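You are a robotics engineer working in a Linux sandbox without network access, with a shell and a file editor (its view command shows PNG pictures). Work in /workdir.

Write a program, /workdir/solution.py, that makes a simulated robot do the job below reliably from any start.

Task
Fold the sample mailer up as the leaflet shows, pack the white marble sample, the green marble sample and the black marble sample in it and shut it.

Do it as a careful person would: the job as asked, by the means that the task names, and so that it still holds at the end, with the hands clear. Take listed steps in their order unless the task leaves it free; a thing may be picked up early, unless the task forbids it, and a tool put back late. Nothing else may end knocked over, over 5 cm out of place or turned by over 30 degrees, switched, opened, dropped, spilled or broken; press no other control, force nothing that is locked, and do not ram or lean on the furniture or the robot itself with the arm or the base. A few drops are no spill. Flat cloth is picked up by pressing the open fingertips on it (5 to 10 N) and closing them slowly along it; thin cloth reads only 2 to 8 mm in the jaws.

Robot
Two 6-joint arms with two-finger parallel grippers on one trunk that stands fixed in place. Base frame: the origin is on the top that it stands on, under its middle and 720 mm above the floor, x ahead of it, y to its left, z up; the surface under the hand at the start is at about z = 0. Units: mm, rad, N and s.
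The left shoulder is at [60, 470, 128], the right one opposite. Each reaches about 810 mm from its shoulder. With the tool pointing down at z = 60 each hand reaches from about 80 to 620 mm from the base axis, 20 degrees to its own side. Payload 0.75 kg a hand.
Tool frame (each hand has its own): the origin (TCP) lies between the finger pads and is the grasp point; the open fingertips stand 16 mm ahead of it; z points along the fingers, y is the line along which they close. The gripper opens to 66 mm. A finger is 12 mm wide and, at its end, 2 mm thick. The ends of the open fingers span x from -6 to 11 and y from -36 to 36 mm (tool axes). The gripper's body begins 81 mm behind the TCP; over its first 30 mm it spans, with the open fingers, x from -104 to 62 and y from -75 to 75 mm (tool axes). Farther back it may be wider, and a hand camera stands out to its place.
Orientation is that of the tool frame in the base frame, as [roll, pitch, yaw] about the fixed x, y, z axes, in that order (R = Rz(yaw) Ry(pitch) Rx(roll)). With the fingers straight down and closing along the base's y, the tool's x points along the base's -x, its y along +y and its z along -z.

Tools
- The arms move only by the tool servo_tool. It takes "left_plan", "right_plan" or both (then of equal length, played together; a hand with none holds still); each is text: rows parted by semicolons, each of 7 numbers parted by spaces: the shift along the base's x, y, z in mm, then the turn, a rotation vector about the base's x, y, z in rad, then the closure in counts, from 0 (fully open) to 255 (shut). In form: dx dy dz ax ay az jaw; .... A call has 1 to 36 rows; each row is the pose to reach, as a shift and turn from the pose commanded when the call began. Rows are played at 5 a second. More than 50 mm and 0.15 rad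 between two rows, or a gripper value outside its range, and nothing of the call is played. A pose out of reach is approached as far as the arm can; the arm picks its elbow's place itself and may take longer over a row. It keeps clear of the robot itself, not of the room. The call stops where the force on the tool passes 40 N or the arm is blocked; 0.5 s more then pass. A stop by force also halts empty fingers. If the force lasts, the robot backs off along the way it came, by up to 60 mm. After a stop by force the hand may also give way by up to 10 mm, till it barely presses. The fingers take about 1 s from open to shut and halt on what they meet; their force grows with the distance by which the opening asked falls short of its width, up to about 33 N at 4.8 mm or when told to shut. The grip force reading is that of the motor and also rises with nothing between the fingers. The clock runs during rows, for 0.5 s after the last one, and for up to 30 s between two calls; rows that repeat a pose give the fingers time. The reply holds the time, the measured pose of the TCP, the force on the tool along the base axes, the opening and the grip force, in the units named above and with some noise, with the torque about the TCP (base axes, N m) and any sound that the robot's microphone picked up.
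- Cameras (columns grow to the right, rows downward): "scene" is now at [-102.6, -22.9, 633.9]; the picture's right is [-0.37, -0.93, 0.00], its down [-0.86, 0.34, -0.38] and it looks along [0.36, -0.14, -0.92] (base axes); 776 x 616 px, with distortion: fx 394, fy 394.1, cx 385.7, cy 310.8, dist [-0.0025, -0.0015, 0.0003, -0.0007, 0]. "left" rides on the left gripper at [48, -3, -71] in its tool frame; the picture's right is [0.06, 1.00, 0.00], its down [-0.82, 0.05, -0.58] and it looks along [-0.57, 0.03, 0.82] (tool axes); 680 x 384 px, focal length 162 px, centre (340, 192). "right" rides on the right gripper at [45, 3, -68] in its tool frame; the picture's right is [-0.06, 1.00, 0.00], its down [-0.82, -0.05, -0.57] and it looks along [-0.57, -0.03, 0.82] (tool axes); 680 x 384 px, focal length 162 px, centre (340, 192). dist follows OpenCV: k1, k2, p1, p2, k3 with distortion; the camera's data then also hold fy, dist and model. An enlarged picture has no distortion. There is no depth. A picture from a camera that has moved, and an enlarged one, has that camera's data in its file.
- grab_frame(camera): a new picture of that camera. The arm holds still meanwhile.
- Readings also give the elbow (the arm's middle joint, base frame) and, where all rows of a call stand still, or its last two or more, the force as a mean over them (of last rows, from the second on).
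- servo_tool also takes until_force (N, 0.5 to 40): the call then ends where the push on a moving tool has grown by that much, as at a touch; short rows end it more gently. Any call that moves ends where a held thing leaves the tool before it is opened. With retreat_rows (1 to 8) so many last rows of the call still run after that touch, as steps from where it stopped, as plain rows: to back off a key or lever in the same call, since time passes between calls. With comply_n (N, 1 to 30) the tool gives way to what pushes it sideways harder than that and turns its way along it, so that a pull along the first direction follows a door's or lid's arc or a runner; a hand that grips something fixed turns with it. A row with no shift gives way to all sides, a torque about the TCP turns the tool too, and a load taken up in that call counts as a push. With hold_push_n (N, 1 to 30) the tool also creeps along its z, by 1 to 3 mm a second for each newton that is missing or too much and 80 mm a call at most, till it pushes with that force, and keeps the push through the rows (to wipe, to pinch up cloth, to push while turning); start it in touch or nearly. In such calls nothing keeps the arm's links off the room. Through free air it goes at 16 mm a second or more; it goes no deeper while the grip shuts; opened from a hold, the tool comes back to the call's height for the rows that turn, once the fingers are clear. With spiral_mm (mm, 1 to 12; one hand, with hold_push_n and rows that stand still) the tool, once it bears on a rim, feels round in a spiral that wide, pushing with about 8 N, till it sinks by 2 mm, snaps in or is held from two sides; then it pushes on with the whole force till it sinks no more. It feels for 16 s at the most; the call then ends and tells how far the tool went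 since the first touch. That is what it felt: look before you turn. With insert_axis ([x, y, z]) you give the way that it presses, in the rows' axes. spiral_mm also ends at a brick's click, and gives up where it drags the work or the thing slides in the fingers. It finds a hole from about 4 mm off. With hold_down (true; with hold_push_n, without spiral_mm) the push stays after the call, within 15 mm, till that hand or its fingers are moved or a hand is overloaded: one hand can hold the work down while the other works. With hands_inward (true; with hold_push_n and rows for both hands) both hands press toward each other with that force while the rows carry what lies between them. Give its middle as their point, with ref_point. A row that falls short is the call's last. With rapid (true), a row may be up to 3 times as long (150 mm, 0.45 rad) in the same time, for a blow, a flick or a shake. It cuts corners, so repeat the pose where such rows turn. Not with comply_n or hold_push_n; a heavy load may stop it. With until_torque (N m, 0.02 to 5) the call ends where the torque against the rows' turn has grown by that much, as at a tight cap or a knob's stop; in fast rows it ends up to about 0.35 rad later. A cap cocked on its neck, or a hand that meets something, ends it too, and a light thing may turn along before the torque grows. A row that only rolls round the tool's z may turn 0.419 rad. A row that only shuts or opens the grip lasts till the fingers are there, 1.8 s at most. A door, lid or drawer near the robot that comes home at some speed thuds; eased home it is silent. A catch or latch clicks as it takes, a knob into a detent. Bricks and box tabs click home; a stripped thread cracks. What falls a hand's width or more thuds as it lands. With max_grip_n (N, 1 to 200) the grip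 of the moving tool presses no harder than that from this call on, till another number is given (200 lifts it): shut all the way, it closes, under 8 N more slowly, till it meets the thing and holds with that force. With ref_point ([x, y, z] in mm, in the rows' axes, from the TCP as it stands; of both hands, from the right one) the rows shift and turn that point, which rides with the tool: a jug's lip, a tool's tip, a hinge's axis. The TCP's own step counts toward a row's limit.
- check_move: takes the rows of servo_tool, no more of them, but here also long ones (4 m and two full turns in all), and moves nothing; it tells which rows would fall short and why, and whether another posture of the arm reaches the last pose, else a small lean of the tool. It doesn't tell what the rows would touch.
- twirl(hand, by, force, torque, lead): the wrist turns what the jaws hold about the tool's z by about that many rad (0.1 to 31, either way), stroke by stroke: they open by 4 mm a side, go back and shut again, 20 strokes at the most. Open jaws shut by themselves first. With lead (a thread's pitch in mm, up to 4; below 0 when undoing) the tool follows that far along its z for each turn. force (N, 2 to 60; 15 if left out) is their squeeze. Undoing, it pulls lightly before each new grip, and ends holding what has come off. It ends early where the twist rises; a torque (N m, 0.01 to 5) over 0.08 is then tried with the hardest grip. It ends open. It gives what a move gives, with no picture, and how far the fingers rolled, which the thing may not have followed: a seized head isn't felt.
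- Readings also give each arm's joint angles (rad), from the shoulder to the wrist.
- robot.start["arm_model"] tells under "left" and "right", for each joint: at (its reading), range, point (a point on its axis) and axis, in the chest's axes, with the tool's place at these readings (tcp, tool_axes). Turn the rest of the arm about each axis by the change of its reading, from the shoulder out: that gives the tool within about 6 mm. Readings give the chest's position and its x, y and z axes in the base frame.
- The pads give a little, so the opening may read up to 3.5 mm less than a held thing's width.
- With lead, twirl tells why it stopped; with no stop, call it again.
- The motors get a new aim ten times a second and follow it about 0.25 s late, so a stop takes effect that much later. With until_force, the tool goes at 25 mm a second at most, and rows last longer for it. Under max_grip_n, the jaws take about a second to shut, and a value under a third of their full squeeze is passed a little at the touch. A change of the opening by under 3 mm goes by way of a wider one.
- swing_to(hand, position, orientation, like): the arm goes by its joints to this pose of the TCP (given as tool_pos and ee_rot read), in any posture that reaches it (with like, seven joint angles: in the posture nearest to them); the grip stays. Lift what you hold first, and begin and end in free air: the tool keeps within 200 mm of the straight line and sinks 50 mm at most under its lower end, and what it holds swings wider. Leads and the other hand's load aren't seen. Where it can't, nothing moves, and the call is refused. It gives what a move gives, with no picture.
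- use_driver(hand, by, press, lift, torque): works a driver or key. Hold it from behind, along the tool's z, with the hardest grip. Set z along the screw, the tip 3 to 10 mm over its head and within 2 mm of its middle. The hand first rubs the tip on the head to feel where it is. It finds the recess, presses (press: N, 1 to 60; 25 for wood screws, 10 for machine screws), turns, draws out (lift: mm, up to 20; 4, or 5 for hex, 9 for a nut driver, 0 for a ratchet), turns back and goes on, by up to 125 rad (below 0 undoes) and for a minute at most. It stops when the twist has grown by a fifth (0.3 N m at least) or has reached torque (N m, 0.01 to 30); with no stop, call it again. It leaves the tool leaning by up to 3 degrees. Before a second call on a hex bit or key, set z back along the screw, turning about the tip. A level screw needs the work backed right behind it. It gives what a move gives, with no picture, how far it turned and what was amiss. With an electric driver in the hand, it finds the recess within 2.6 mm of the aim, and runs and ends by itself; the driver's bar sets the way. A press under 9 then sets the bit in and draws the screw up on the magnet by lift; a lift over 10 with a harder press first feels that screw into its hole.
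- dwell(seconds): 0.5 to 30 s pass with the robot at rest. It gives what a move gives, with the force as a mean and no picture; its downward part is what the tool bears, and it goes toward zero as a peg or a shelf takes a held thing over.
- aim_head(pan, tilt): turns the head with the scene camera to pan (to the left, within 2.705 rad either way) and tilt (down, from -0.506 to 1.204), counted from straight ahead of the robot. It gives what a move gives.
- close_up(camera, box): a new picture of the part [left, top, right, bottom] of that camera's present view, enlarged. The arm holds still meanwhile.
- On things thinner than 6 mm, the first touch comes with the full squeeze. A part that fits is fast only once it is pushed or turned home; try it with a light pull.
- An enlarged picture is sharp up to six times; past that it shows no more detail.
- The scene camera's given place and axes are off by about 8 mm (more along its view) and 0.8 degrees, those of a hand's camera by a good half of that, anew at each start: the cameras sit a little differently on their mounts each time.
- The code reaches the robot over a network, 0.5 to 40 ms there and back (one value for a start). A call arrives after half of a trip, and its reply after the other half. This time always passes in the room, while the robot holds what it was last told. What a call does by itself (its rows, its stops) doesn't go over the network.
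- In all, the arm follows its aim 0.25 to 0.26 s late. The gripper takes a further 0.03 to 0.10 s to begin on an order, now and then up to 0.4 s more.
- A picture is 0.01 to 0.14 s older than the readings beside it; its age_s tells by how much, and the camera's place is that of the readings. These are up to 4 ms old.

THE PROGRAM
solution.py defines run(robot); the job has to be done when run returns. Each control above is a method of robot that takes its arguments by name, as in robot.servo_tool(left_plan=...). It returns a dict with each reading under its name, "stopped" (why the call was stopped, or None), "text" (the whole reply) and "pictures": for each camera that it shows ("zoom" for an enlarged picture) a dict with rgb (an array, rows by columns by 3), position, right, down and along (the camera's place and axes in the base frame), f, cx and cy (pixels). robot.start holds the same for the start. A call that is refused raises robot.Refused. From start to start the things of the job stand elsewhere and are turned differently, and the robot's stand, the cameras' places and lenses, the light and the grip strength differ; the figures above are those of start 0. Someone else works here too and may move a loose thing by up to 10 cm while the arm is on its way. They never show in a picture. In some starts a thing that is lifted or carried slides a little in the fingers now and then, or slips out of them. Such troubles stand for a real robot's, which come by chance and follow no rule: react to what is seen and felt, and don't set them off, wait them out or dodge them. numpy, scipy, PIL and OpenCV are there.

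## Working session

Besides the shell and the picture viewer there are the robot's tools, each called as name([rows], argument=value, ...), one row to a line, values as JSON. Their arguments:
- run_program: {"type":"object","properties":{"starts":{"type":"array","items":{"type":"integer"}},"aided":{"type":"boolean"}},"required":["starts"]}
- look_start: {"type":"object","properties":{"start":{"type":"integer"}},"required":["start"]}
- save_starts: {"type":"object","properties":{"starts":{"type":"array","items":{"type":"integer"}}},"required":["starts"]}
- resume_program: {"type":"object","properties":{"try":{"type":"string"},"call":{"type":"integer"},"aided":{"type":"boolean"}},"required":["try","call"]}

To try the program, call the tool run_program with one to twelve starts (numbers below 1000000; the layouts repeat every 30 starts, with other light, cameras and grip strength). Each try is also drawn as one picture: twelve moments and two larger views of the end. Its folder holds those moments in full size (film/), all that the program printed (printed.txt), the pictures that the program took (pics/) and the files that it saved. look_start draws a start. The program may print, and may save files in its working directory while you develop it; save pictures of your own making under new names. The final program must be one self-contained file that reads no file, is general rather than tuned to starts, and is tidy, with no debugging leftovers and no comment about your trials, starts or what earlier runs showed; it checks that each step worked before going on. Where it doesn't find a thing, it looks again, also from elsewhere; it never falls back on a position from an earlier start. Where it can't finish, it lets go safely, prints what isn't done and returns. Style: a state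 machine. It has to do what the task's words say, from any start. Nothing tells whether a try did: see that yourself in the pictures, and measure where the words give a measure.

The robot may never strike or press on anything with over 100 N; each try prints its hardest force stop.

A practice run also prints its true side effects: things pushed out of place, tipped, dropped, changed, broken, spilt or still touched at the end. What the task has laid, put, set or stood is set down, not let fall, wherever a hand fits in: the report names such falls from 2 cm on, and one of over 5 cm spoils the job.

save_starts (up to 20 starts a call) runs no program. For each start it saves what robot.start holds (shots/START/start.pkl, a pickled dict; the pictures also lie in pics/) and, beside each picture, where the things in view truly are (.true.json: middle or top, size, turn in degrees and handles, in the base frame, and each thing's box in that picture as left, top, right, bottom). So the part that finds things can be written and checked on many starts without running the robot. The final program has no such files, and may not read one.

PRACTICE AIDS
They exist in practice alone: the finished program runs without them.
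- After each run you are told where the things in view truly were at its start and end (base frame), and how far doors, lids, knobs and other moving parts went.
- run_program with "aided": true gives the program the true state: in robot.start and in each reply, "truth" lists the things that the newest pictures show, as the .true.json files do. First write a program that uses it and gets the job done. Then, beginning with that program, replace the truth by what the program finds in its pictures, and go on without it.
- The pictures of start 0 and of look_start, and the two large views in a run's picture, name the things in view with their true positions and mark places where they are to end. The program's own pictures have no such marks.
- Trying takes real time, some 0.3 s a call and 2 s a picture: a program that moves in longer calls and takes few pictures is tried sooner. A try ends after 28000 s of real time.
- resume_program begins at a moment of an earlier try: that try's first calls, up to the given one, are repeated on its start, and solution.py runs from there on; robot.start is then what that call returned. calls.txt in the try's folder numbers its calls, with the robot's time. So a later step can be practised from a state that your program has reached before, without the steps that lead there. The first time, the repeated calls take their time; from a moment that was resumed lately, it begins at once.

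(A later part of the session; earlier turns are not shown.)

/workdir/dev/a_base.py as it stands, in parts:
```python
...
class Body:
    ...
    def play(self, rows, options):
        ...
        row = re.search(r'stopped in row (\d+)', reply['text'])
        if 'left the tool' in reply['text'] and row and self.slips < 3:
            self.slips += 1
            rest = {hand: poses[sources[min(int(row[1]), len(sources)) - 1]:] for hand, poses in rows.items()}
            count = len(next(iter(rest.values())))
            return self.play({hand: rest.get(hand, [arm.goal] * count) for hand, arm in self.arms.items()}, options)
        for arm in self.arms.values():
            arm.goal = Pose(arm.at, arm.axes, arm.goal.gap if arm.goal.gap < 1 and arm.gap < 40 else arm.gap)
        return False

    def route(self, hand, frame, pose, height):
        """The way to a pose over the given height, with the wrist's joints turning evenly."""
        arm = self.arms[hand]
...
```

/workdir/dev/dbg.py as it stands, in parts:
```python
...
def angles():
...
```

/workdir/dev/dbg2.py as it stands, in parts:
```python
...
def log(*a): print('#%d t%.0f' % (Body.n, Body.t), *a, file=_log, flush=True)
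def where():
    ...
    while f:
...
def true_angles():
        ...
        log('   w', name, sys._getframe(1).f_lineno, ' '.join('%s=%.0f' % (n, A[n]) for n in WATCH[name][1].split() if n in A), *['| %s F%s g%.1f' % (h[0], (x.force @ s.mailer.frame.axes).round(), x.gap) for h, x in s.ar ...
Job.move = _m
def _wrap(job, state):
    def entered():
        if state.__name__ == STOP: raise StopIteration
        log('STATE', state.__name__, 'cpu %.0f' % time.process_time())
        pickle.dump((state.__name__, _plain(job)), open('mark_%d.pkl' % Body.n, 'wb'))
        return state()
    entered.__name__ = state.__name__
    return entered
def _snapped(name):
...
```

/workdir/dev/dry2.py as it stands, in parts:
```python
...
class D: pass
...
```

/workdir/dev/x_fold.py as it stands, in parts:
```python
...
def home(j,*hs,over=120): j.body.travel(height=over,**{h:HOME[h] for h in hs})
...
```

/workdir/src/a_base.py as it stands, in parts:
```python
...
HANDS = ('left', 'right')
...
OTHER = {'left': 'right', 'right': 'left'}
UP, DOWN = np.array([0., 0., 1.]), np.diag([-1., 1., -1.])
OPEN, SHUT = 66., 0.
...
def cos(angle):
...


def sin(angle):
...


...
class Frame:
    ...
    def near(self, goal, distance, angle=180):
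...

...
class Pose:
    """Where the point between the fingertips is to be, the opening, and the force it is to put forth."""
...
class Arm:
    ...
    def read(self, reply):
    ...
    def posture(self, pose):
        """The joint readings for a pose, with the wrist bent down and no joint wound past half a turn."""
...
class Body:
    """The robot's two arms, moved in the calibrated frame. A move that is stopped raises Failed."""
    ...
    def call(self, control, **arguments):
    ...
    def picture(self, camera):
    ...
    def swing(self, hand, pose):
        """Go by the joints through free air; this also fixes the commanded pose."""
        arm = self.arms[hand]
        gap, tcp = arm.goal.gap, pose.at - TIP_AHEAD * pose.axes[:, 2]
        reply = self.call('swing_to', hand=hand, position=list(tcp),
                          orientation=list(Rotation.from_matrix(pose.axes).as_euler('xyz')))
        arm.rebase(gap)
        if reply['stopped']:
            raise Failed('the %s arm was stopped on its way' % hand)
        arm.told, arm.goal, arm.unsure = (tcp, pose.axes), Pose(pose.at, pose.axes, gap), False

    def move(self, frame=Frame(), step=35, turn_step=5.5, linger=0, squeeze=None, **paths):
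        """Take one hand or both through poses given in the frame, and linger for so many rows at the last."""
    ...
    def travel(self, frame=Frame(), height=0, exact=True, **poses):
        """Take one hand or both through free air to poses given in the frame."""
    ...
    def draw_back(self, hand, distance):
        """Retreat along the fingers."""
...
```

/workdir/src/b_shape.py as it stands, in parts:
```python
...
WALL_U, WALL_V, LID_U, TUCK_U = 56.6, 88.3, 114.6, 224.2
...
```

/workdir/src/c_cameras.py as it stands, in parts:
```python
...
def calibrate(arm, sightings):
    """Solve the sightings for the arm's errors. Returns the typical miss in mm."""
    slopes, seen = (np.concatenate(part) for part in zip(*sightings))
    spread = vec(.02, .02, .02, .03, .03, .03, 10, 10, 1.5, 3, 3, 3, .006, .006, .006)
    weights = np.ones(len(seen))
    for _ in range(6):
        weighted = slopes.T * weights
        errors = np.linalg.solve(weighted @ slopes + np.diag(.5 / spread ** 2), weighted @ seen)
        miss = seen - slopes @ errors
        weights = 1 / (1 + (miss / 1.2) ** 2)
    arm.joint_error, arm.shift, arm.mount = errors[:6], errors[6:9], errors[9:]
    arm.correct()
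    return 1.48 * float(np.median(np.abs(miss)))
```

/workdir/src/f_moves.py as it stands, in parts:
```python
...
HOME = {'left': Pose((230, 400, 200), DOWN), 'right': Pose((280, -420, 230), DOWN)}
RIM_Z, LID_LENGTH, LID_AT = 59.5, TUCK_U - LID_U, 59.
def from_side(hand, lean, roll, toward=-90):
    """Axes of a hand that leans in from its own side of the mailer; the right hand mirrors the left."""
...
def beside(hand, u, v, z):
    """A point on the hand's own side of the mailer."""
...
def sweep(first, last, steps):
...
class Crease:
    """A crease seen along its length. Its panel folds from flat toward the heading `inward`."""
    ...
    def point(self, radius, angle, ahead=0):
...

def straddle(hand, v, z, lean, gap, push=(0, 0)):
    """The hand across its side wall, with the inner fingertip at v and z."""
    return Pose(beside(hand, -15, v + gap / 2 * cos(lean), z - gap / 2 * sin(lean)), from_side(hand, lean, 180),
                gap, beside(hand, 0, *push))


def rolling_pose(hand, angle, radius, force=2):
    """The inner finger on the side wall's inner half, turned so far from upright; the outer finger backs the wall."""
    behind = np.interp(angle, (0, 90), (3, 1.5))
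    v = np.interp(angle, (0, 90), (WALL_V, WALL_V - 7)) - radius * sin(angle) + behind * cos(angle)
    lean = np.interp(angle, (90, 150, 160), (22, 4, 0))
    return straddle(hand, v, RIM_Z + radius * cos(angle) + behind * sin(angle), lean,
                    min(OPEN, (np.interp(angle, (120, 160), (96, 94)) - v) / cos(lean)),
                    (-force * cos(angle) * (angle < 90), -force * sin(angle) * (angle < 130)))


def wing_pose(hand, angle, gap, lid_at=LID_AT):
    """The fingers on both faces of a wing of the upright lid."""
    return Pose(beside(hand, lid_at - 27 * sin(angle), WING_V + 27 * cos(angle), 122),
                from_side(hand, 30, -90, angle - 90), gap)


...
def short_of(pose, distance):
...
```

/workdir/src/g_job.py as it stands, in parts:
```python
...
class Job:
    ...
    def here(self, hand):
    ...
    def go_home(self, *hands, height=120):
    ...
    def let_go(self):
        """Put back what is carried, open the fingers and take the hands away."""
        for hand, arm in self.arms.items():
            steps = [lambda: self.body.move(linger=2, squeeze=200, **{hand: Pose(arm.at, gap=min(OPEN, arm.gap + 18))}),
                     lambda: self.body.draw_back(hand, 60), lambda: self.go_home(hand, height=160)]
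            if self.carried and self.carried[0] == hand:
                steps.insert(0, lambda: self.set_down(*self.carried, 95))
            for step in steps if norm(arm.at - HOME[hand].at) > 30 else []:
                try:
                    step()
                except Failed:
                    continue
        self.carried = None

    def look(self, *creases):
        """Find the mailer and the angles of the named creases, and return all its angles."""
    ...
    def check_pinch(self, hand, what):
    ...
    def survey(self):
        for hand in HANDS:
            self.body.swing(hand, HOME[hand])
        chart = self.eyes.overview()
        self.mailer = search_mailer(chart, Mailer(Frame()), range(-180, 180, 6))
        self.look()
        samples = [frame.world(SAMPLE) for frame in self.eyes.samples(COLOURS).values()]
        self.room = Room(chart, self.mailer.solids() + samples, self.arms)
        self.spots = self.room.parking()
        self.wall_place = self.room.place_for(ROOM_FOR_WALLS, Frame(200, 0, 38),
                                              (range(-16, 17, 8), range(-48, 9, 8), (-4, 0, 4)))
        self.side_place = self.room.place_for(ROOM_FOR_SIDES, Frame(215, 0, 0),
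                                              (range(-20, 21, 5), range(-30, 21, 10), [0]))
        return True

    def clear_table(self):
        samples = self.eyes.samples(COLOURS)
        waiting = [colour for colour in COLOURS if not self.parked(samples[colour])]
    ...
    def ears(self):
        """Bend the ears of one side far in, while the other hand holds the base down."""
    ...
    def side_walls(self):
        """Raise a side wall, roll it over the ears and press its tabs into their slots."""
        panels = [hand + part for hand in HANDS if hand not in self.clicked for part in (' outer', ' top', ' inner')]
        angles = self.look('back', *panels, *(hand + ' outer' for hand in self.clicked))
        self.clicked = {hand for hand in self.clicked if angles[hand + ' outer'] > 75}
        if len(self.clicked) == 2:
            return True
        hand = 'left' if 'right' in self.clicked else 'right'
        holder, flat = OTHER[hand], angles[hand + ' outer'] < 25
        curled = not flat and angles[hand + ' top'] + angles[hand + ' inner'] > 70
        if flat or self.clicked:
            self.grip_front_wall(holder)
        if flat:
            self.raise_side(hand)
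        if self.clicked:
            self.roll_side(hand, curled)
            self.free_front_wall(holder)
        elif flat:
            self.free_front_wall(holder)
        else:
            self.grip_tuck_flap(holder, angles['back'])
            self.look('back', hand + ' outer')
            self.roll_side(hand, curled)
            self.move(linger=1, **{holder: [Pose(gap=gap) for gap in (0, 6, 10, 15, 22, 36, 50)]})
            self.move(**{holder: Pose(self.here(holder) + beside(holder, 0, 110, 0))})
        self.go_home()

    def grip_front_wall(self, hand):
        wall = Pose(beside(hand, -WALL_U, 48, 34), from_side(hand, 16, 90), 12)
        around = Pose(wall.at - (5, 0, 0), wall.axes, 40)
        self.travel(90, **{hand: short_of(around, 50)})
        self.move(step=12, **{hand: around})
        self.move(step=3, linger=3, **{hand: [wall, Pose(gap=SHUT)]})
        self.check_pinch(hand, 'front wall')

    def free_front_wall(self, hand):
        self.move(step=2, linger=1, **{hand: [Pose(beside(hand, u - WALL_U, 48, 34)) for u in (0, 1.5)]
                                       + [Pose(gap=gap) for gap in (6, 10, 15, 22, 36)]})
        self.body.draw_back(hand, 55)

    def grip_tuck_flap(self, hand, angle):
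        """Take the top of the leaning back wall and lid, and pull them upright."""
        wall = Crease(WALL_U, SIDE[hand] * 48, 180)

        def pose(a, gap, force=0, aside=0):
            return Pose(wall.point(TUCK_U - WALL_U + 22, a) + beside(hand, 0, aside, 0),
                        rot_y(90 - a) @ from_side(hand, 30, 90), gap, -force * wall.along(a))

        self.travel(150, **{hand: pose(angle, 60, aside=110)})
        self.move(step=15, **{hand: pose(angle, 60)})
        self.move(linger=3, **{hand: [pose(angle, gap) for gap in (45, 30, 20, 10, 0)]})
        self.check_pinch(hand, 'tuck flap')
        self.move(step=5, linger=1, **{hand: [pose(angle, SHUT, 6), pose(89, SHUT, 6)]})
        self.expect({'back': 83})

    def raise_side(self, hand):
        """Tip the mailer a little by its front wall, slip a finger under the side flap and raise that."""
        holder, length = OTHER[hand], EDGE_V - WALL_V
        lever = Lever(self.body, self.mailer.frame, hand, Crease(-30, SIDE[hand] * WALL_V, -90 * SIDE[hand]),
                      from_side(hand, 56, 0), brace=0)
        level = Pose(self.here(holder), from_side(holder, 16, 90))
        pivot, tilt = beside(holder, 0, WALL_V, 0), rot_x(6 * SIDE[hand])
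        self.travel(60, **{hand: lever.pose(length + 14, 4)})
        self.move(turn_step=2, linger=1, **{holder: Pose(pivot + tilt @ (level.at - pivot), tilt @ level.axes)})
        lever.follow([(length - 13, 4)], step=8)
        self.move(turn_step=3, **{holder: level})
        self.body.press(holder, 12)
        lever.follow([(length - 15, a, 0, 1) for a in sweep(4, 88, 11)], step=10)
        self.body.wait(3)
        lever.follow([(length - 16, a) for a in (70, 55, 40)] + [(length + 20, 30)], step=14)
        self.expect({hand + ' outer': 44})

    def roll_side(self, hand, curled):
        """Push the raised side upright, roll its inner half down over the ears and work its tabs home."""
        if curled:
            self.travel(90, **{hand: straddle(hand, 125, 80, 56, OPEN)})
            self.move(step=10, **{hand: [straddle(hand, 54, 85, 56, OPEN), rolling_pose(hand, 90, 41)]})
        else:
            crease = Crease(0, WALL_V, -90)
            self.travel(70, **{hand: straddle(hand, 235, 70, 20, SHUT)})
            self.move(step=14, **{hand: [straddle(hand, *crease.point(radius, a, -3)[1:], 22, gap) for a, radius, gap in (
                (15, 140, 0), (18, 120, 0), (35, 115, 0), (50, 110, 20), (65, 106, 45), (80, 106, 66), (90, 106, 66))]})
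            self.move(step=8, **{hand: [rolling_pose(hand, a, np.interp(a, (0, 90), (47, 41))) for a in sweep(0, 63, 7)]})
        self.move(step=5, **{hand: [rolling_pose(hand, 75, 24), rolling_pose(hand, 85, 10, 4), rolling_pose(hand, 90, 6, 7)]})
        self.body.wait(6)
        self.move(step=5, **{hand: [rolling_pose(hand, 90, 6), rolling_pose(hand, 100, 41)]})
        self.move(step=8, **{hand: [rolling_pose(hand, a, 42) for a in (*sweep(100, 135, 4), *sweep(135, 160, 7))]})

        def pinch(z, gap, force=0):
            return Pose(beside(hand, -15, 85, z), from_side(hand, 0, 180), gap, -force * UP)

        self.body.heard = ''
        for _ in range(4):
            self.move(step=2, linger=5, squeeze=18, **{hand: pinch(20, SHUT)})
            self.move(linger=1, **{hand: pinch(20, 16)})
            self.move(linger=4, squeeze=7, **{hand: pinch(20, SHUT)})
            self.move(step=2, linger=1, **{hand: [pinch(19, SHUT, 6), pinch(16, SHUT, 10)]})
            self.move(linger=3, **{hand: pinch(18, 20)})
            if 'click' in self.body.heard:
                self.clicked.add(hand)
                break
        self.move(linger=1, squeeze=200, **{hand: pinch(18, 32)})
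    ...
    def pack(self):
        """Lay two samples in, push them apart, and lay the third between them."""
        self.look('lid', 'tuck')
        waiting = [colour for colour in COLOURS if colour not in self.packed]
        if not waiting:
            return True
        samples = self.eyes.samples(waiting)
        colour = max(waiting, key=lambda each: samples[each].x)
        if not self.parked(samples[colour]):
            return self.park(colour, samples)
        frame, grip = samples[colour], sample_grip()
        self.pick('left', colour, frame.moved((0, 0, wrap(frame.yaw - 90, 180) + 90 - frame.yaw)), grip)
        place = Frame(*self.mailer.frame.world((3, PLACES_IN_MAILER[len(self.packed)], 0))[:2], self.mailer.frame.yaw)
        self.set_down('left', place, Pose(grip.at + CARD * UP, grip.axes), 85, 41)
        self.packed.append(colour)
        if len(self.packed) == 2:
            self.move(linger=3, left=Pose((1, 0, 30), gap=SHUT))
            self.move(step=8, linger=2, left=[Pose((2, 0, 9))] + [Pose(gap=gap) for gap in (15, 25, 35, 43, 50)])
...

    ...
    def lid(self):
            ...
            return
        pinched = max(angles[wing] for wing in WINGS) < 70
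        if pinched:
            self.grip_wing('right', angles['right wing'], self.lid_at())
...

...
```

```bash
cd /workdir; python3 - <<'E'
p='src/f_moves.py'; s=open(p).read()
old=s[s.index("def rolling_pose("):s.index("def wing_pose(")]
new='''def rolling_pose(hand, angle):
    """The inner finger on the side wall's inner half, turned so far from upright; the outer finger backs the wall."""
    radius, behind = np.interp(angle, (0, 90, 180), (47, 41, 42)), np.interp(angle, (0, 90), (3, 1.5))
    v = np.interp(angle, (0, 90), (WALL_V, WALL_V - 7)) - radius * sin(angle) + behind * cos(angle)
    lean = np.interp(angle, (90, 150, 160), (22, 4, 0))
    return straddle(hand, v, RIM_Z + radius * cos(angle) + behind * sin(angle), lean,
                    min(OPEN, (np.interp(angle, (120, 160), (96, 94)) - v) / cos(lean)),
                    (-2 * cos(angle) * (angle < 90), -2 * sin(angle) * (angle < 130)))


'''
s=s.replace(old,new); open(p,'w').write(s)
p='src/g_job.py'; s=open(p).read()
old=s[s.index("        holder, flat = OTHER[hand], angles[hand + ' outer'] < 25"):s.index("    def grip_front_wall(")]
new='''        holder, flat = OTHER[hand], angles[hand + ' outer'] < 25
        curled = not flat and angles[hand + ' top'] + angles[hand + ' inner'] > 70
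        if self.recentre(holder):
            return False
        if flat or self.clicked:
            self.grip_front_wall(holder)
        if flat:
            self.raise_side(hand)
        if self.clicked:
            self.roll_side(hand, curled)
            self.lock_side(hand)
        elif not flat:
            self.grip_tuck_flap(holder, angles['back'])
            self.look('back', hand + ' outer')
            self.roll_side(hand, curled)
            self.free_tuck_flap(holder)
            self.grip_front_wall(holder)
            self.lock_side(hand)
        self.free_front_wall(holder)
        self.go_home()

    def recentre(self, hand):
        """If the mailer has strayed from its place, draw it back by its front wall. Returns whether it had."""
        if self.mailer.frame.near(self.side_place, 25, 8):
            return False
        self.grip_front_wall(hand)
        self.mailer.frame = self.side_place
        self.move(step=10, turn_step=2, linger=1, **{hand: front_wall_pose(hand)})
        self.free_front_wall(hand)
        self.go_home(hand)
        return True

'''
s=s.replace(old,new)
old=s[s.index("    def grip_front_wall("):s.index("    def grip_tuck_flap(")]
new='''    def grip_front_wall(self, hand):
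        around = front_wall_pose(hand, -5, 40)
        self.travel(90, **{hand: short_of(around, 50)})
        self.move(step=12, **{hand: around})
        self.move(step=3, linger=3, **{hand: [front_wall_pose(hand, 0, 12), Pose(gap=SHUT)]})
        self.check_pinch(hand, 'front wall')

    def free_front_wall(self, hand):
        self.move(step=2, linger=1, **{hand: [front_wall_pose(hand)]
                                       + [front_wall_pose(hand, 1.5, gap) for gap in (0, 6, 10, 15, 22, 36)]})
        self.body.draw_back(hand, 55)

'''
s=s.replace(old,new)
s=s.replace('''    def raise_side(self''','''    def free_tuck_flap(self, hand):
        self.move(linger=1, **{hand: [Pose(gap=gap) for gap in (0, 6, 10, 15, 22, 36, 50)]})
        self.move(**{hand: [Pose(self.here(hand) + beside(hand, u, 110, z)) for u, z in ((0, 0), (-80, -60))]})

    def raise_side(self''')
old=s[s.index("    def roll_side("):s.index("        self.body.heard = ''")]
new='''    def roll_side(self, hand, curled):
        """Push the raised side upright and roll its inner half over the ears. It may be curled from a former try."""
        if curled:
            self.travel(90, **{hand: straddle(hand, 112, 86, 40, OPEN)})
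            self.move(step=8, **{hand: [straddle(hand, *place, OPEN) for place in ((74, 84, 40), (49, 81, 32), (34, 68, 22))]})
        else:
            crease = Crease(0, WALL_V, -90)
            self.travel(70, **{hand: straddle(hand, 235, 70, 20, SHUT)})
            self.move(step=14, **{hand: [straddle(hand, *crease.point(radius, a, -3)[1:], 22, gap) for a, radius, gap in (
                (15, 140, 0), (18, 120, 0), (35, 115, 0), (50, 110, 20), (65, 106, 45), (80, 106, 66), (90, 106, 66))]})
        self.move(step=8, **{hand: [rolling_pose(hand, a) for a in range(100 if curled else 10, 131, 10)]})

    def lock_side(self, hand):
        """Pinch the rolled wall together and stroke its inner half down until its tabs click home."""
        def pinch(z, gap, force=0):
            return Pose(beside(hand, -15, 85, z), from_side(hand, 0, 180), gap, -force * UP)

        self.move(step=8, **{hand: [rolling_pose(hand, a) for a in sweep(130, 160, 8)]})
'''
s=s.replace(old,new).replace("        for _ in range(4):\n            self.move(step=2, linger=5","        for _ in range(6):\n            self.move(step=2, linger=5")
# recentring in the later states
s=s.replace("""        if not waiting:
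            return True
        samples = self.eyes.samples(waiting)
""","""        if not waiting:
            return True
        if self.recentre('right'):
            return False
        samples = self.eyes.samples(waiting)
""")
s=s.replace("""            return True
        crease = Crease(LID_AT, 55""","""            return True
        if self.recentre('right'):
            return False
        crease = Crease(LID_AT, 55""")
s=s.replace("""            return
        pinched =""","""            return False
        if self.recentre('right'):
            return False
        pinched =""")
s=s.replace("""self.body.draw_back(hand, 60), lambda: self.go_home(hand, height=160)]""","""self.body.draw_back(hand, 60),
                     lambda: self.body.move(**{hand: Pose((*arm.at[:2], max(arm.at[2], 130)))}),
                     lambda: self.go_home(hand, height=160), lambda: self.body.swing(hand, HOME[hand])]""")
open(p,'w').write(s)
p='src/f_moves.py'; s=open(p).read()
s=s.replace("def straddle(",'''def front_wall_pose(hand, inward=0, gap=SHUT):
    """The fingers on both faces of the front wall."""
    return Pose(beside(hand, inward - WALL_U, 48, 34), from_side(hand, 16, 90), gap)


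def straddle(''')
open(p,'w').write(s)
p='src/a_base.py'; s=open(p).read()
s=s.replace("""        reply = self.call('swing_to', hand=hand, position=list(tcp),
""","""        reply = self.call('swing_to', hand=hand, position=list(tcp), like=list(np.insert(arm.posture(pose), 2, 0)),
""")
open(p,'w').write(s)
p='dev/dbg2.py'; s=open(p).read()
s=s.replace("Job.move = _m","""Job.move = _m
_wait = Body.wait
def _w(s, t):
    _wait(s, t)
    if 'wait' in WATCH:
        A = {}
        for cam in HANDS: s.picture(cam); A.update(true_angles())
        log('   wait', where(), ' '.join('%s=%.0f' % kv for kv in A.items() if abs(kv[1]) > 20))
Body.wait = _w""")
open(p,'w').write(s)
E
cat > dev/r1.py <<'E'
RESUME = ('051_start47', 371); STOP = 'pack'
WATCH = {'lock_side': (('left', 'right'), 'fw bw row rwt riw low lwt liw'), 'roll_side': (('left', 'right'), 'fw bw row rwt riw low lwt liw')}
E
./mk dbg2.py r1.py; python3 dev/dry2.py -p to=side_walls 29 | grep -v "ears\|_wall " ; cat > /tmp/c.py <<'E'
import sys; sys.argv=['x','to=turn_mailer','29']
exec(open('/workdir/dev/dry2.py').read())
D.verbose=True
for h in HANDS:
    j.roll_side(h,True); j.go_home()
E
python3 /tmp/c.py | grep roll_side
```

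```text
start 29
   side_walls lock_side 461 r [200. -80.  21.] q  hand 17
   side_walls lock_side 464 r [200. -85.  20.] q  hand 19
   side_walls lock_side 461 l [200.  80.  21.] q  hand 17
   side_walls lock_side 464 l [200.  85.  20.] q  hand 19
   turn_mailer roll_side 447 l [203. 159.  99.] q [ 0.9 -0.3  2.4  0.8  0.6 -2.6] 
   turn_mailer roll_side 447 l [200. 137.  65.] q [ 0.9 -0.1  2.5  1.1  0.4 -3.1] j6 lim -0.04
   turn_mailer roll_side 448 l [200.  65.  56.] q [ 1.2  0.1  2.   0.2  0.7 -2.1] j6 lim -0.02
   turn_mailer roll_side 454 l [200.  72.  30.] q [ 1.2  0.3  1.9  0.1  0.8 -2. ] Traceback (most recent call last):
  File "/tmp/c.py", line 5, in <module>
    j.roll_side(h,True); j.go_home()
                         ~~~~~~~~~^^
  File "/workdir/src/g_job.py", line 65, in go_home
    self.body.travel(height=height, exact=False, **{hand: HOME[hand] for hand in hands or HANDS})
    ~~~~~~~~~~~~~~~~^^^^^^^^^^^^^^^^^^^^^^^^^^^^^^^^^^^^^^^^^^^^^^^^^^^^^^^^^^^^^^^^^^^^^^^^^^^^^
  File "/workdir/src/a_base.py", line 351, in travel
    self.move(step=45, turn_step=7, **{hand: self.route(hand, frame, pose, height) for hand, pose in poses.items()})
    ~~~~~~~~~^^^^^^^^^^^^^^^^^^^^^^^^^^^^^^^^^^^^^^^^^^^^^^^^^^^^^^^^^^^^^^^^^^^^^^^^^^^^^^^^^^^^^^^^^^^^^^^^^^^^^^^
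  File "/workdir/src/a_base.py", line 297, in move
    self.play({hand: poses[k:k + self.MAX_ROWS] for hand, poses in rows.items()},
    ~~~~~~~~~^^^^^^^^^^^^^^^^^^^^^^^^^^^^^^^^^^^^^^^^^^^^^^^^^^^^^^^^^^^^^^^^^^^^
              {'max_grip_n': squeeze} if squeeze else {})
              ^^^^^^^^^^^^^^^^^^^^^^^^^^^^^^^^^^^^^^^^^^^
  File "<string>", line 53, in play
AttributeError: 'NoneType' object has no attribute 'f_code'
```

```bash
cd /workdir; wc -l src/*; cat mk; cat src/a_base.py src/b_shape.py
```

```text
  409 src/a_base.py
  113 src/b_shape.py
  137 src/c_cameras.py
  214 src/d_seeing.py
  114 src/e_room.py
  140 src/f_moves.py
  610 src/g_job.py
 1737 total
#!/bin/bash
# usage: ./mk [dev files appended]
cd /workdir; cat src/[a-g]_*.py > solution.py; for f in "$@"; do cat dev/$f >> solution.py; done; python3 -m py_compile solution.py
"""Fold the sample mailer, pack the three marble samples in it and shut it.

Units are mm, N and, unless a name says otherwise, degrees. The mailer's frame has its origin under the
middle of the base panel, with u toward the lid, v to the left and z up.
"""
import re

import cv2
import numpy as np
from scipy.spatial.transform import Rotation

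HANDS = ('left', 'right')
SIDE = {'left': 1, 'right': -1}
OTHER = {'left': 'right', 'right': 'left'}
UP, DOWN = np.array([0., 0., 1.]), np.diag([-1., 1., -1.])
OPEN, SHUT = 66., 0.
TIP_AHEAD, WRIST_BEHIND = 16., 216.
SLIDING_FRICTION = .55


class Failed(Exception):
    """A step did not work."""


# ---------------------------------------------------------------- geometry

def vec(*values):
    return np.array(values, float)


def turn(rotvec):
    return cv2.Rodrigues(np.asarray(rotvec, float))[0]


def turn_of(matrix):
    return Rotation.from_matrix(matrix).as_rotvec()


def rot_x(angle):
    return turn([np.radians(angle), 0, 0])


def rot_y(angle):
    return turn([0, np.radians(angle), 0])


def rot_z(angle):
    return turn([0, 0, np.radians(angle)])


def cos(angle):
    return np.cos(np.radians(angle))


def sin(angle):
    return np.sin(np.radians(angle))


def wrap(angle, period=360):
    return (angle + period / 2) % period - period / 2


def norm(vector):
    return float(np.linalg.norm(vector))


def leaning(lean, toward, roll=0):
    """Tool axes whose fingers point down and, by `lean`, toward the heading `toward`.

    With no roll the fingers close in the plane of the lean.
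    """
    return rot_z(toward) @ rot_y(-lean) @ rot_z(roll + 90) @ DOWN


class Frame:
    """A place on the table."""

    def __init__(self, x=0., y=0., yaw=0.):
        self.x, self.y, self.yaw = x, y, yaw
        self.origin, self.axes = vec(x, y, 0), rot_z(yaw)

    def world(self, points):
        return np.asarray(points, float) @ self.axes.T + self.origin

    def local(self, points):
        return (np.asarray(points, float) - self.origin) @ self.axes

    def moved(self, step):
        return Frame(self.x + step[0], self.y + step[1], self.yaw + step[2])

    def step_to(self, goal):
        return vec(goal.x - self.x, goal.y - self.y, wrap(goal.yaw - self.yaw))

    def near(self, goal, distance, angle=180):
        step = self.step_to(goal)
        return norm(step[:2]) <= distance and abs(step[2]) <= angle


# ---------------------------------------------------------------- arms

class Pose:
    """Where the point between the fingertips is to be, the opening, and the force it is to put forth."""

    def __init__(self, at=None, axes=None, gap=None, push=(0, 0, 0)):
        self.at = None if at is None else np.array(at, float)
        self.axes, self.gap, self.push = axes, gap, np.array(push, float)

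    def after(self, last, frame):
        return Pose(last.at if self.at is None else frame.world(self.at),
                    last.axes if self.axes is None else frame.axes @ self.axes,
                    last.gap if self.gap is None else self.gap, frame.axes @ self.push)

    def toward(self, goal, share):
        return Pose(self.at + share * (goal.at - self.at),
                    turn(share * turn_of(goal.axes @ self.axes.T)) @ self.axes,
                    self.gap + share * (goal.gap - self.gap), self.push + share * (goal.push - self.push))


class Arm:
    """An arm's kinematics, its calibration and what it was last told."""
    JOINTS = [0, 1, 3, 4, 5, 6]
    STIFFNESS = vec(72, 200, 130, 40, 110, 10)

    def __init__(self, hand, start):
        model, chest = start['arm_model'][hand], vec(0, 0, 128)
        self.hand = hand
        self.zero = np.array(model['at'])[self.JOINTS]
        self.range = np.array(model['range'])[self.JOINTS]
        self.points = np.array(model['point'])[self.JOINTS] + chest
        self.shafts = np.array(model['axis'])[self.JOINTS]
        self.shafts /= np.linalg.norm(self.shafts, axis=1)[:, None]
        self.tcp = np.array(model['tcp']) + chest
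        self.tool = Rotation.from_matrix(np.array(model['tool_axes']).T).as_matrix()
        self.joint_error, self.shift, self.mount = np.zeros(6), np.zeros(3), np.zeros(6)
        self.heading = np.zeros(6)
        self.read(start)
        self.rebase(self.gap)

    def read(self, reply):
        key = self.hand + '_'
        self.read_at = vec(*reply[key + 'tool_pos'])
        self.read_axes = Rotation.from_euler('xyz', reply[key + 'ee_rot']).as_matrix()
        self.joints = np.array(reply[key + 'joint angles'])[self.JOINTS]
        self.force, self.torque = vec(*reply[key + 'contact_force']), vec(*reply[key + 'ft_torque'])
        self.gap = reply[key + 'finger_gap']
        self.correct()

    def correct(self):
        """Work out where the fingertips truly are."""
        at, axes, _ = self.forward(self.joints)
        true_at, true_axes, _ = self.forward(self.joints + self.joint_error)
        self.axes = true_axes @ axes.T @ self.read_axes
        self.at = self.read_at + true_at - at + self.shift + TIP_AHEAD * self.axes[:, 2]

    def rebase(self, gap):
        """Take the measured pose as the commanded one, as the robot does after a stop."""
        self.told = self.read_at, self.read_axes
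        self.goal = Pose(self.at, self.axes, gap)
        self.bias = np.zeros(6)
        self.unsure = True

    def forward(self, joints):
        axes, offset, points, shafts = np.eye(3), np.zeros(3), [], []
        for point, shaft, angle in zip(self.points, self.shafts, joints - self.zero):
            points.append(axes @ point + offset)
            shafts.append(axes @ shaft)
            step = turn(shaft * angle)
            offset = axes @ (point - step @ point) + offset
            axes = axes @ step
        at, shafts = axes @ self.tcp + offset, np.array(shafts)
        return at, axes @ self.tool, np.vstack([np.cross(shafts, at - np.array(points)).T, shafts.T])

    def inverse(self, at, axes, joints):
        joints = np.array(joints)
        for _ in range(40):
            now, now_axes, jacobian = self.forward(joints)
            miss = np.r_[at - now, 200 * cv2.Rodrigues(axes @ now_axes.T)[0].ravel()]
            jacobian[3:] *= 200
            step = np.linalg.solve(jacobian.T @ jacobian + 10 * np.eye(6), jacobian.T @ miss)
            size = np.abs(step).max()
            joints += step * min(1, .3 / max(size, 1e-9))
            if size < 2e-5:
                break
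        return joints

    def joints_for(self, pose, near):
        """The joint readings at which the fingertips are truly at the pose."""
        at = pose.at - TIP_AHEAD * pose.axes[:, 2] - self.shift
        return self.inverse(at, pose.axes, near + self.joint_error) - self.joint_error

    def lag(self, joints, heading, push):
        """How far the joints stay behind their aim from weight, friction and a push at the tips."""
        _, axes, jacobian = self.forward(joints)
        lever = -(jacobian[2] + np.cross(jacobian[3:].T, -130 * axes[:, 2])[:, 2])
        rising = vec(-4, .024 * lever[1] - 5.2, 2, .1 * lever[3] - 4, .1 * lever[4] - 2.6, -5)
        falling = vec(4, .086 * lever[1] - 6.9, .029 * lever[2] + 8.8, .1 * lever[3] + 4, .1 * lever[4] + 3, 5)
        torque = jacobian[:3].T @ push + jacobian[3:].T @ np.cross(TIP_AHEAD * axes[:, 2], push)
        return ((rising + falling + heading * (rising - falling)) / 2 - torque / self.STIFFNESS) * 1e-3

    def aims(self, poses):
        """The poses to command so that the fingertips pass through the given ones."""
        joints = rest = self.inverse(self.read_at, self.read_axes, self.joints)
        aims = []
        for pose in poses:
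            joints = self.joints_for(pose, joints)
            moving = np.abs(joints - rest) > .0012
            self.heading = np.where(moving, np.sign(joints - rest), self.heading)
            rest = np.where(moving, joints, rest)
            aims.append(self.forward(joints - self.lag(joints, self.heading, pose.push) + self.bias)[:2])
        return aims

    def posture(self, pose):
        """The joint readings for a pose, with the wrist bent down and no joint wound past half a turn."""
        wrist = pose.at - WRIST_BEHIND * pose.axes[:, 2] - self.shift
        reach = wrist - self.points[0]
        joints = vec(np.arctan2(reach[1], reach[0]) * self.shafts[0, 2], 0, 1.5, 0, 0, 0)
        for _ in range(15):
            at, axes, jacobian = self.forward(joints)
            lever = (TIP_AHEAD - WRIST_BEHIND) * axes[:, 2]
            slopes = jacobian[:3, :3] + np.cross(jacobian[3:, :3].T, lever).T
            joints[:3] += np.clip(np.linalg.lstsq(slopes, wrist - at - lever, rcond=1e-2)[0], -.25, .25)
        basis = np.c_[jacobian[3:, 3:5], np.cross(*jacobian[3:, 3:5].T)]
        joints[3:] = Rotation.from_matrix(basis.T @ pose.axes @ axes.T @ basis).as_euler('XYX')
        return joints - self.joint_error

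    def miss(self):
        """How far each joint is from its goal."""
        now = self.inverse(self.read_at, self.read_axes, self.joints)
        return self.joints_for(self.goal, now) - now

    def reckon_told(self):
        """In free air, recover the commanded pose from the measured one."""
        now = self.inverse(self.read_at, self.read_axes, self.joints)
        self.told = self.forward(now - self.lag(now, self.heading, np.zeros(3)))[:2]
        self.unsure = False

    def after_stop(self):
        """Recover the commanded pose from the measured one and the load on the joints."""
        now = self.inverse(self.read_at, self.read_axes, self.joints)
        self.told = self.forward(now - self.lag(now, np.zeros(6), -self.force))[:2]
        self.bias, self.unsure = np.zeros(6), True


class Body:
    """The robot's two arms, moved in the calibrated frame. A move that is stopped raises Failed."""
    MAX_ROWS = 28

    def __init__(self, robot):
        self.robot = robot
        self.arms = {hand: Arm(hand, robot.start) for hand in HANDS}
        self.heard = ''

    def call(self, control, **arguments):
        try:
            reply = getattr(self.robot, control)(**arguments)
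        except self.robot.Refused as refusal:
            raise Failed('the robot refused %s: %s' % (control, refusal))
        if 'left_tool_pos' in reply:
            for arm in self.arms.values():
                arm.read(reply)
        self.heard += str(reply.get('heard') or '')
        return reply

    def picture(self, camera):
        return self.call('grab_frame', camera=camera)['pictures'][camera]

    def wait(self, seconds):
        self.call('dwell', seconds=seconds)

    def swing(self, hand, pose):
        """Go by the joints through free air; this also fixes the commanded pose."""
        arm = self.arms[hand]
        gap, tcp = arm.goal.gap, pose.at - TIP_AHEAD * pose.axes[:, 2]
        reply = self.call('swing_to', hand=hand, position=list(tcp), like=list(np.insert(arm.posture(pose), 2, 0)),
                          orientation=list(Rotation.from_matrix(pose.axes).as_euler('xyz')))
        arm.rebase(gap)
        if reply['stopped']:
            raise Failed('the %s arm was stopped on its way' % hand)
        arm.told, arm.goal, arm.unsure = (tcp, pose.axes), Pose(pose.at, pose.axes, gap), False

    def move(self, frame=Frame(), step=35, turn_step=5.5, linger=0, squeeze=None, **paths):
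        """Take one hand or both through poses given in the frame, and linger for so many rows at the last."""
        paths = {hand: path if isinstance(path, list) else [path] for hand, path in paths.items()}
        rows = {hand: [] for hand in paths}
        last = {hand: self.arms[hand].goal for hand in paths}
        for poses in zip(*paths.values()):
            goals = {hand: pose.after(last[hand], frame) for hand, pose in zip(paths, poses)}
            count = max(max(norm(goal.at - last[hand].at) / step,
                            np.degrees(norm(turn_of(goal.axes @ last[hand].axes.T))) / turn_step,
                            norm(goal.push - last[hand].push) / 5) for hand, goal in goals.items())
            count = max(1, int(np.ceil(count - 1e-6)))
            for hand, goal in goals.items():
                rows[hand] += [last[hand].toward(goal, (k + 1) / count) for k in range(count)]
            last = goals
        rows = {hand: poses + [poses[-1]] * linger for hand, poses in rows.items()}
        for k in range(0, len(next(iter(rows.values()))), self.MAX_ROWS):
            self.play({hand: poses[k:k + self.MAX_ROWS] for hand, poses in rows.items()},
                      {'max_grip_n': squeeze} if squeeze else {})

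    def play(self, rows, options, restarts=3):
        """Play rows of poses in one call. If the call ends because the fingers lost touch, play the rest anew."""
        aims = {hand: [self.arms[hand].told] + self.arms[hand].aims(poses) for hand, poses in rows.items()}
        plans, sources = {hand + '_plan': [] for hand in rows}, []
        for k in range(len(next(iter(rows.values())))):
            steps = {hand: (aim[k + 1][0] - aim[k][0], turn_of(aim[k + 1][1] @ aim[k][1].T))
                     for hand, aim in aims.items()}
            parts = 1 + int(max(max(norm(shift) / 48, norm(twist) / .14) for shift, twist in steps.values()))
            sources += [k] * parts
            for hand, (shift, twist) in steps.items():
                (at, axes), (from_at, from_axes) = aims[hand][0], aims[hand][k]
                jaw = round(255 * np.clip(1 - rows[hand][k].gap / OPEN, 0, 1))
                for share in np.arange(1, parts + 1) / parts:
                    row = *(from_at + share * shift - at), *turn_of(turn(share * twist) @ from_axes @ axes.T)
                    plans[hand + '_plan'].append(' '.join('%.4f' % x for x in row) + ' %d' % jaw)
        reply = self.call('servo_tool', **{key: '; '.join(plan) for key, plan in plans.items()}, **options)
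        for hand, poses in rows.items():
            self.arms[hand].told, self.arms[hand].goal = aims[hand][-1], poses[-1]
        trouble = reply['stopped']
        for hand, arm in self.arms.items():
            short = hand + ' hand out of reach' in reply['text']
            if reply['stopped'] or short:
                arm.after_stop()
            if short and norm(arm.at - arm.goal.at) > 15:
                trouble = trouble or 'the %s hand fell short' % hand
        if not trouble:
            return
        row = re.search(r'stopped in row (\d+)', reply['text'])
        if 'left the tool' in reply['text'] and row and restarts:
            rest = {hand: poses[sources[min(int(row[1]), len(sources)) - 1]:] for hand, poses in rows.items()}
            count = len(next(iter(rest.values())))
            rest = {hand: rest.get(hand, [arm.goal] * count) for hand, arm in self.arms.items()}
            return self.play(rest, options, restarts - 1)
        for arm in self.arms.values():
            arm.goal = Pose(arm.at, arm.axes, SHUT if arm.goal.gap < 1 and arm.gap < 40 else arm.gap)
        raise Failed('a hand was stopped: %s' % trouble)

    def route(self, hand, frame, pose, height):
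        """The way to a pose over the given height, with the wrist's joints turning evenly."""
        arm = self.arms[hand]
        goal = pose.after(arm.goal, frame)
        ends = [Pose((*end.at[:2], max(end.at[2], height)), end.axes) for end in (arm.goal, goal)]
        first, last = arm.joints_for(ends[0], arm.joints), arm.posture(ends[1])
        way = [Pose(ends[0].at)]
        for share in np.linspace(0, 1, 7)[1:]:
            axes = arm.forward(first + share * (last - first) + arm.joint_error)[1]
            way.append(Pose(ends[0].at + share * (ends[1].at - ends[0].at), axes, goal.gap))
        return way + [Pose(goal.at, goal.axes)]

    def travel(self, frame=Frame(), height=0, exact=True, **poses):
        """Take one hand or both through free air to poses given in the frame."""
        self.move(step=45, turn_step=7, **{hand: self.route(hand, frame, pose, height) for hand, pose in poses.items()})
        if exact:
            self.settle(*poses)

    def settle(self, *hands, within=1.2):
        """In free air, take out what the joints' friction has left of the way."""
        for attempt in range(3):
            off = [hand for hand in hands if norm(self.arms[hand].at - self.arms[hand].goal.at) > within]
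            for hand in hands:
                arm = self.arms[hand]
                if arm.unsure or (hand in off and norm(arm.at - arm.goal.at) > 4):
                    arm.reckon_told()
                    arm.bias = np.zeros(6)
                elif hand in off and attempt:
                    arm.bias += np.clip(.7 * arm.miss(), -.015, .015)
            if not off:
                break
            self.move(**{hand: Pose() for hand in off})
        for hand in hands:
            self.arms[hand].bias = np.zeros(6)

    def touch_down(self, *hands):
        """Sink until the fingertips, or what they hold, bear on something."""
        sinking = [self.arms[hand] for hand in hands]
        for _ in range(18):
            heights = {arm: arm.at[2] for arm in sinking}
            self.move(**{arm.hand: Pose(arm.goal.at - 2.5 * UP) for arm in sinking})
            for arm, height in heights.items():
                if height - arm.at[2] < 1 and arm.force[2] > 5:
                    arm.goal = Pose((*arm.goal.at[:2], arm.at[2]), arm.goal.axes, arm.goal.gap)
                    sinking.remove(arm)
            if not sinking:
                return
        raise Failed('the fingers met nothing to bear on')

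    def press(self, hand, force):
        """Press down where the fingertips are."""
        arm = self.arms[hand]
        self.move(linger=1, **{hand: Pose((*arm.goal.at[:2], arm.at[2]), push=-force * UP)})

    def rub(self, force, **goals):
        """Slide to poses while pressing down, at whatever height the fingertips have met the table."""
        paths = {}
        for hand, goal in goals.items():
            arm = self.arms[hand]
            way = vec(*(goal.at - arm.goal.at)[:2], 0)
            push = force * (SLIDING_FRICTION * way / max(norm(way), 3) - UP)
            paths[hand] = [Pose(vec(*arm.goal.at[:2], arm.at[2]) + share * way, axes, push=push)
                           for share, axes in ((.2, None), (1, goal.axes))]
        self.move(step=12, **paths)

    def lift(self, height, *hands):
        """Stop pressing and rise by so much."""
        self.move(**{hand: [Pose(), Pose(self.arms[hand].goal.at + height * UP)] for hand in hands})

    def draw_back(self, hand, distance):
        """Retreat along the fingers."""
        goal = self.arms[hand].goal
        self.move(**{hand: Pose(goal.at - distance * goal.axes[:, 2])})


# ---------------------------------------------------------------- the mailer's shape

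CARD = 3.
WALL_U, WALL_V, LID_U, TUCK_U = 56.6, 88.3, 114.6, 224.2
EAR_V, WING_V, TOP_V, INNER_V, EDGE_V, FRONT_U = 85., 77., 146.3, 153.3, 210.5, -114.8
EAR = [(112.3, 85.8), (110.4, 113.4), (96.7, 138.4), (63.5, 138.4), (59.6, 134.3), (59.6, 85.8)]
WING = [(217.3, 77.8), (200.3, 126.6), (163.7, 126.6), (148, 117), (138, 109.5), (129, 101.5), (122.5, 93),
        (118.5, 85), (117, 77.8)]
TUCK = [(275.3, 50.5), (273.5, 58.8), (268.8, 66), (261, 71), (252.5, 72.7), (TUCK_U, 72.7)]
INNER = [(53.5, INNER_V), (50.3, EDGE_V), (40.7, EDGE_V), (39, 213.3), (20.5, 213.3), (18.8, EDGE_V)]
FRONT = [(FRONT_U, 85.8), (FRONT_U, 10.8), (-109.5, 9.3), (-105.6, 5.4)]


def mirror_u(points):
    return [(-u, v) for u, v in points[::-1]]


def mirror_v(points):
    return [(u, -v) for u, v in points[::-1]]


def both_v(points):
    return points + mirror_v(points)


SIDE_FLAP = [(WALL_U, WALL_V), (58, 95), (58, 147.8), (53.8, 147.8)] + INNER
OUTLINE = np.array(both_v(TUCK + [(TUCK_U, 77.8)] + WING + [(LID_U, 77.8), (LID_U, 85.8)] + EAR + SIDE_FLAP
                          + mirror_u(SIDE_FLAP) + mirror_u(EAR) + FRONT))
SLOTS = [np.array([(a, c), (a, d), (b, d), (b, c)]) for a, b in ((17.8, 41.7), (-41.7, -17.8))
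         for c, d in ((80, 84.7), (-84.7, -80))]


def rim(polygon, spacing, shortest=9., outward=1):
    """Points along a polygon's sides, with the sides' outward normals."""
    polygon = np.asarray(polygon, float)
    following = np.roll(polygon, -1, 0)
    sense = outward * np.sign(np.sum(polygon[:, 0] * following[:, 1] - polygon[:, 1] * following[:, 0]))
    points, normals = [], []
    for a, b in zip(polygon, following):
        length = norm(b - a)
        if length >= shortest:
            along, count = (b - a) / length, max(1, int((length - 3) / spacing))
            points += [a + along * (1.5 + (k + .5) / count * (length - 3)) for k in range(count)]
            normals += [sense * vec(along[1], -along[0])] * count
    return np.array(points), np.array(normals)


def flat_edges():
    """Points and normals of the edges at which the flat blank shows against the table."""
    points, normals = rim(OUTLINE, 4)
    seen = (np.abs(np.abs(points[:, 0]) - 58.8) > 2) | (np.abs(points[:, 1]) > 140)
    parts = [(points[seen], normals[seen])] + [rim(slot, 4, 4, -1) for slot in SLOTS]
    points, normals = (np.vstack(part) for part in zip(*parts))
    return np.c_[points, np.full(len(points), CARD)], np.c_[normals, np.zeros(len(points))]


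FLAT_EDGES = flat_edges()


def panel_table():
    """For each panel: its parent, a point of its crease, the way it points when flat, and its outline."""
    panels = {
        'base': (None, (0, 0), (1, 0), both_v([(WALL_U, WALL_V), (-WALL_U, WALL_V)])),
        'front': ('base', (-WALL_U, 0), (-1, 0), both_v([(-WALL_U, 85.8), (FRONT_U, 85.8)])),
        'back': ('base', (WALL_U, 0), (1, 0), both_v([(LID_U, 85.8), (WALL_U, 85.8)])),
        'lid': ('back', (LID_U, 0), (1, 0), both_v([(TUCK_U, 77.8), (LID_U, 77.8)])),
        'tuck': ('lid', (TUCK_U, 0), (1, 0), both_v(TUCK))}
    for hand, side in SIDE.items():
        for name, parent, crease, outline in (
                ('front ear', 'front', EAR_V, mirror_u(EAR)), ('back ear', 'back', EAR_V, EAR),
                ('wing', 'lid', WING_V, WING),
                ('outer', 'base', WALL_V, [(58, WALL_V), (58, TOP_V), (-58, TOP_V), (-58, WALL_V)]),
                ('top', hand + ' outer', TOP_V, [(54, TOP_V), (54, INNER_V), (-54, INNER_V), (-54, TOP_V)]),
                ('inner', hand + ' top', INNER_V, INNER[:2] + mirror_u(INNER[:2]))):
            panels[hand + ' ' + name] = parent, (0, side * crease), (0, side), [(u, side * v) for u, v in outline]
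    return panels


def slab(outline, height):
    return np.array([(u, v, z) for u, v in outline for z in (0, height)], float)


def block(low_u, high_u, low_v, high_v, height=0):
    return slab([(low_u, low_v), (low_u, high_v), (high_u, high_v), (high_u, low_v)], height)


PANELS = panel_table()
SLABS = {name: slab(panel[3], CARD) for name, panel in PANELS.items()}
SAMPLE = block(-35, 35, -17.5, 17.5, 16)


class Mailer:
    """The mailer's place and the angles of its creases."""

    def __init__(self, frame, angles=None):
        self.frame, self.angles = frame, dict(angles or dict.fromkeys(list(PANELS)[1:], 0.))

    def solids(self):
        """The corners of each panel in the table's frame."""
        placed = {'base': (self.frame.axes, self.frame.origin)}
        for name, angle in self.angles.items():
            parent, crease, way, _ = PANELS[name]
            axes, offset = placed[parent]
            step, pivot = turn(np.radians(angle) * vec(way[1], -way[0], 0)), vec(*crease, CARD / 2)
            placed[name] = axes @ step, axes @ (pivot - step @ pivot) + offset
        return [SLABS[name] @ axes.T + offset for name, (axes, offset) in placed.items()]

    def changed(self, names, step):
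        """The mailer moved by the step's first three values, with the named creases turned by the others."""
        turned = {name: self.angles[name] + change for name, change in zip(names, step[3:])}
        return Mailer(self.frame.moved(step[:3]), {**self.angles, **turned})
```

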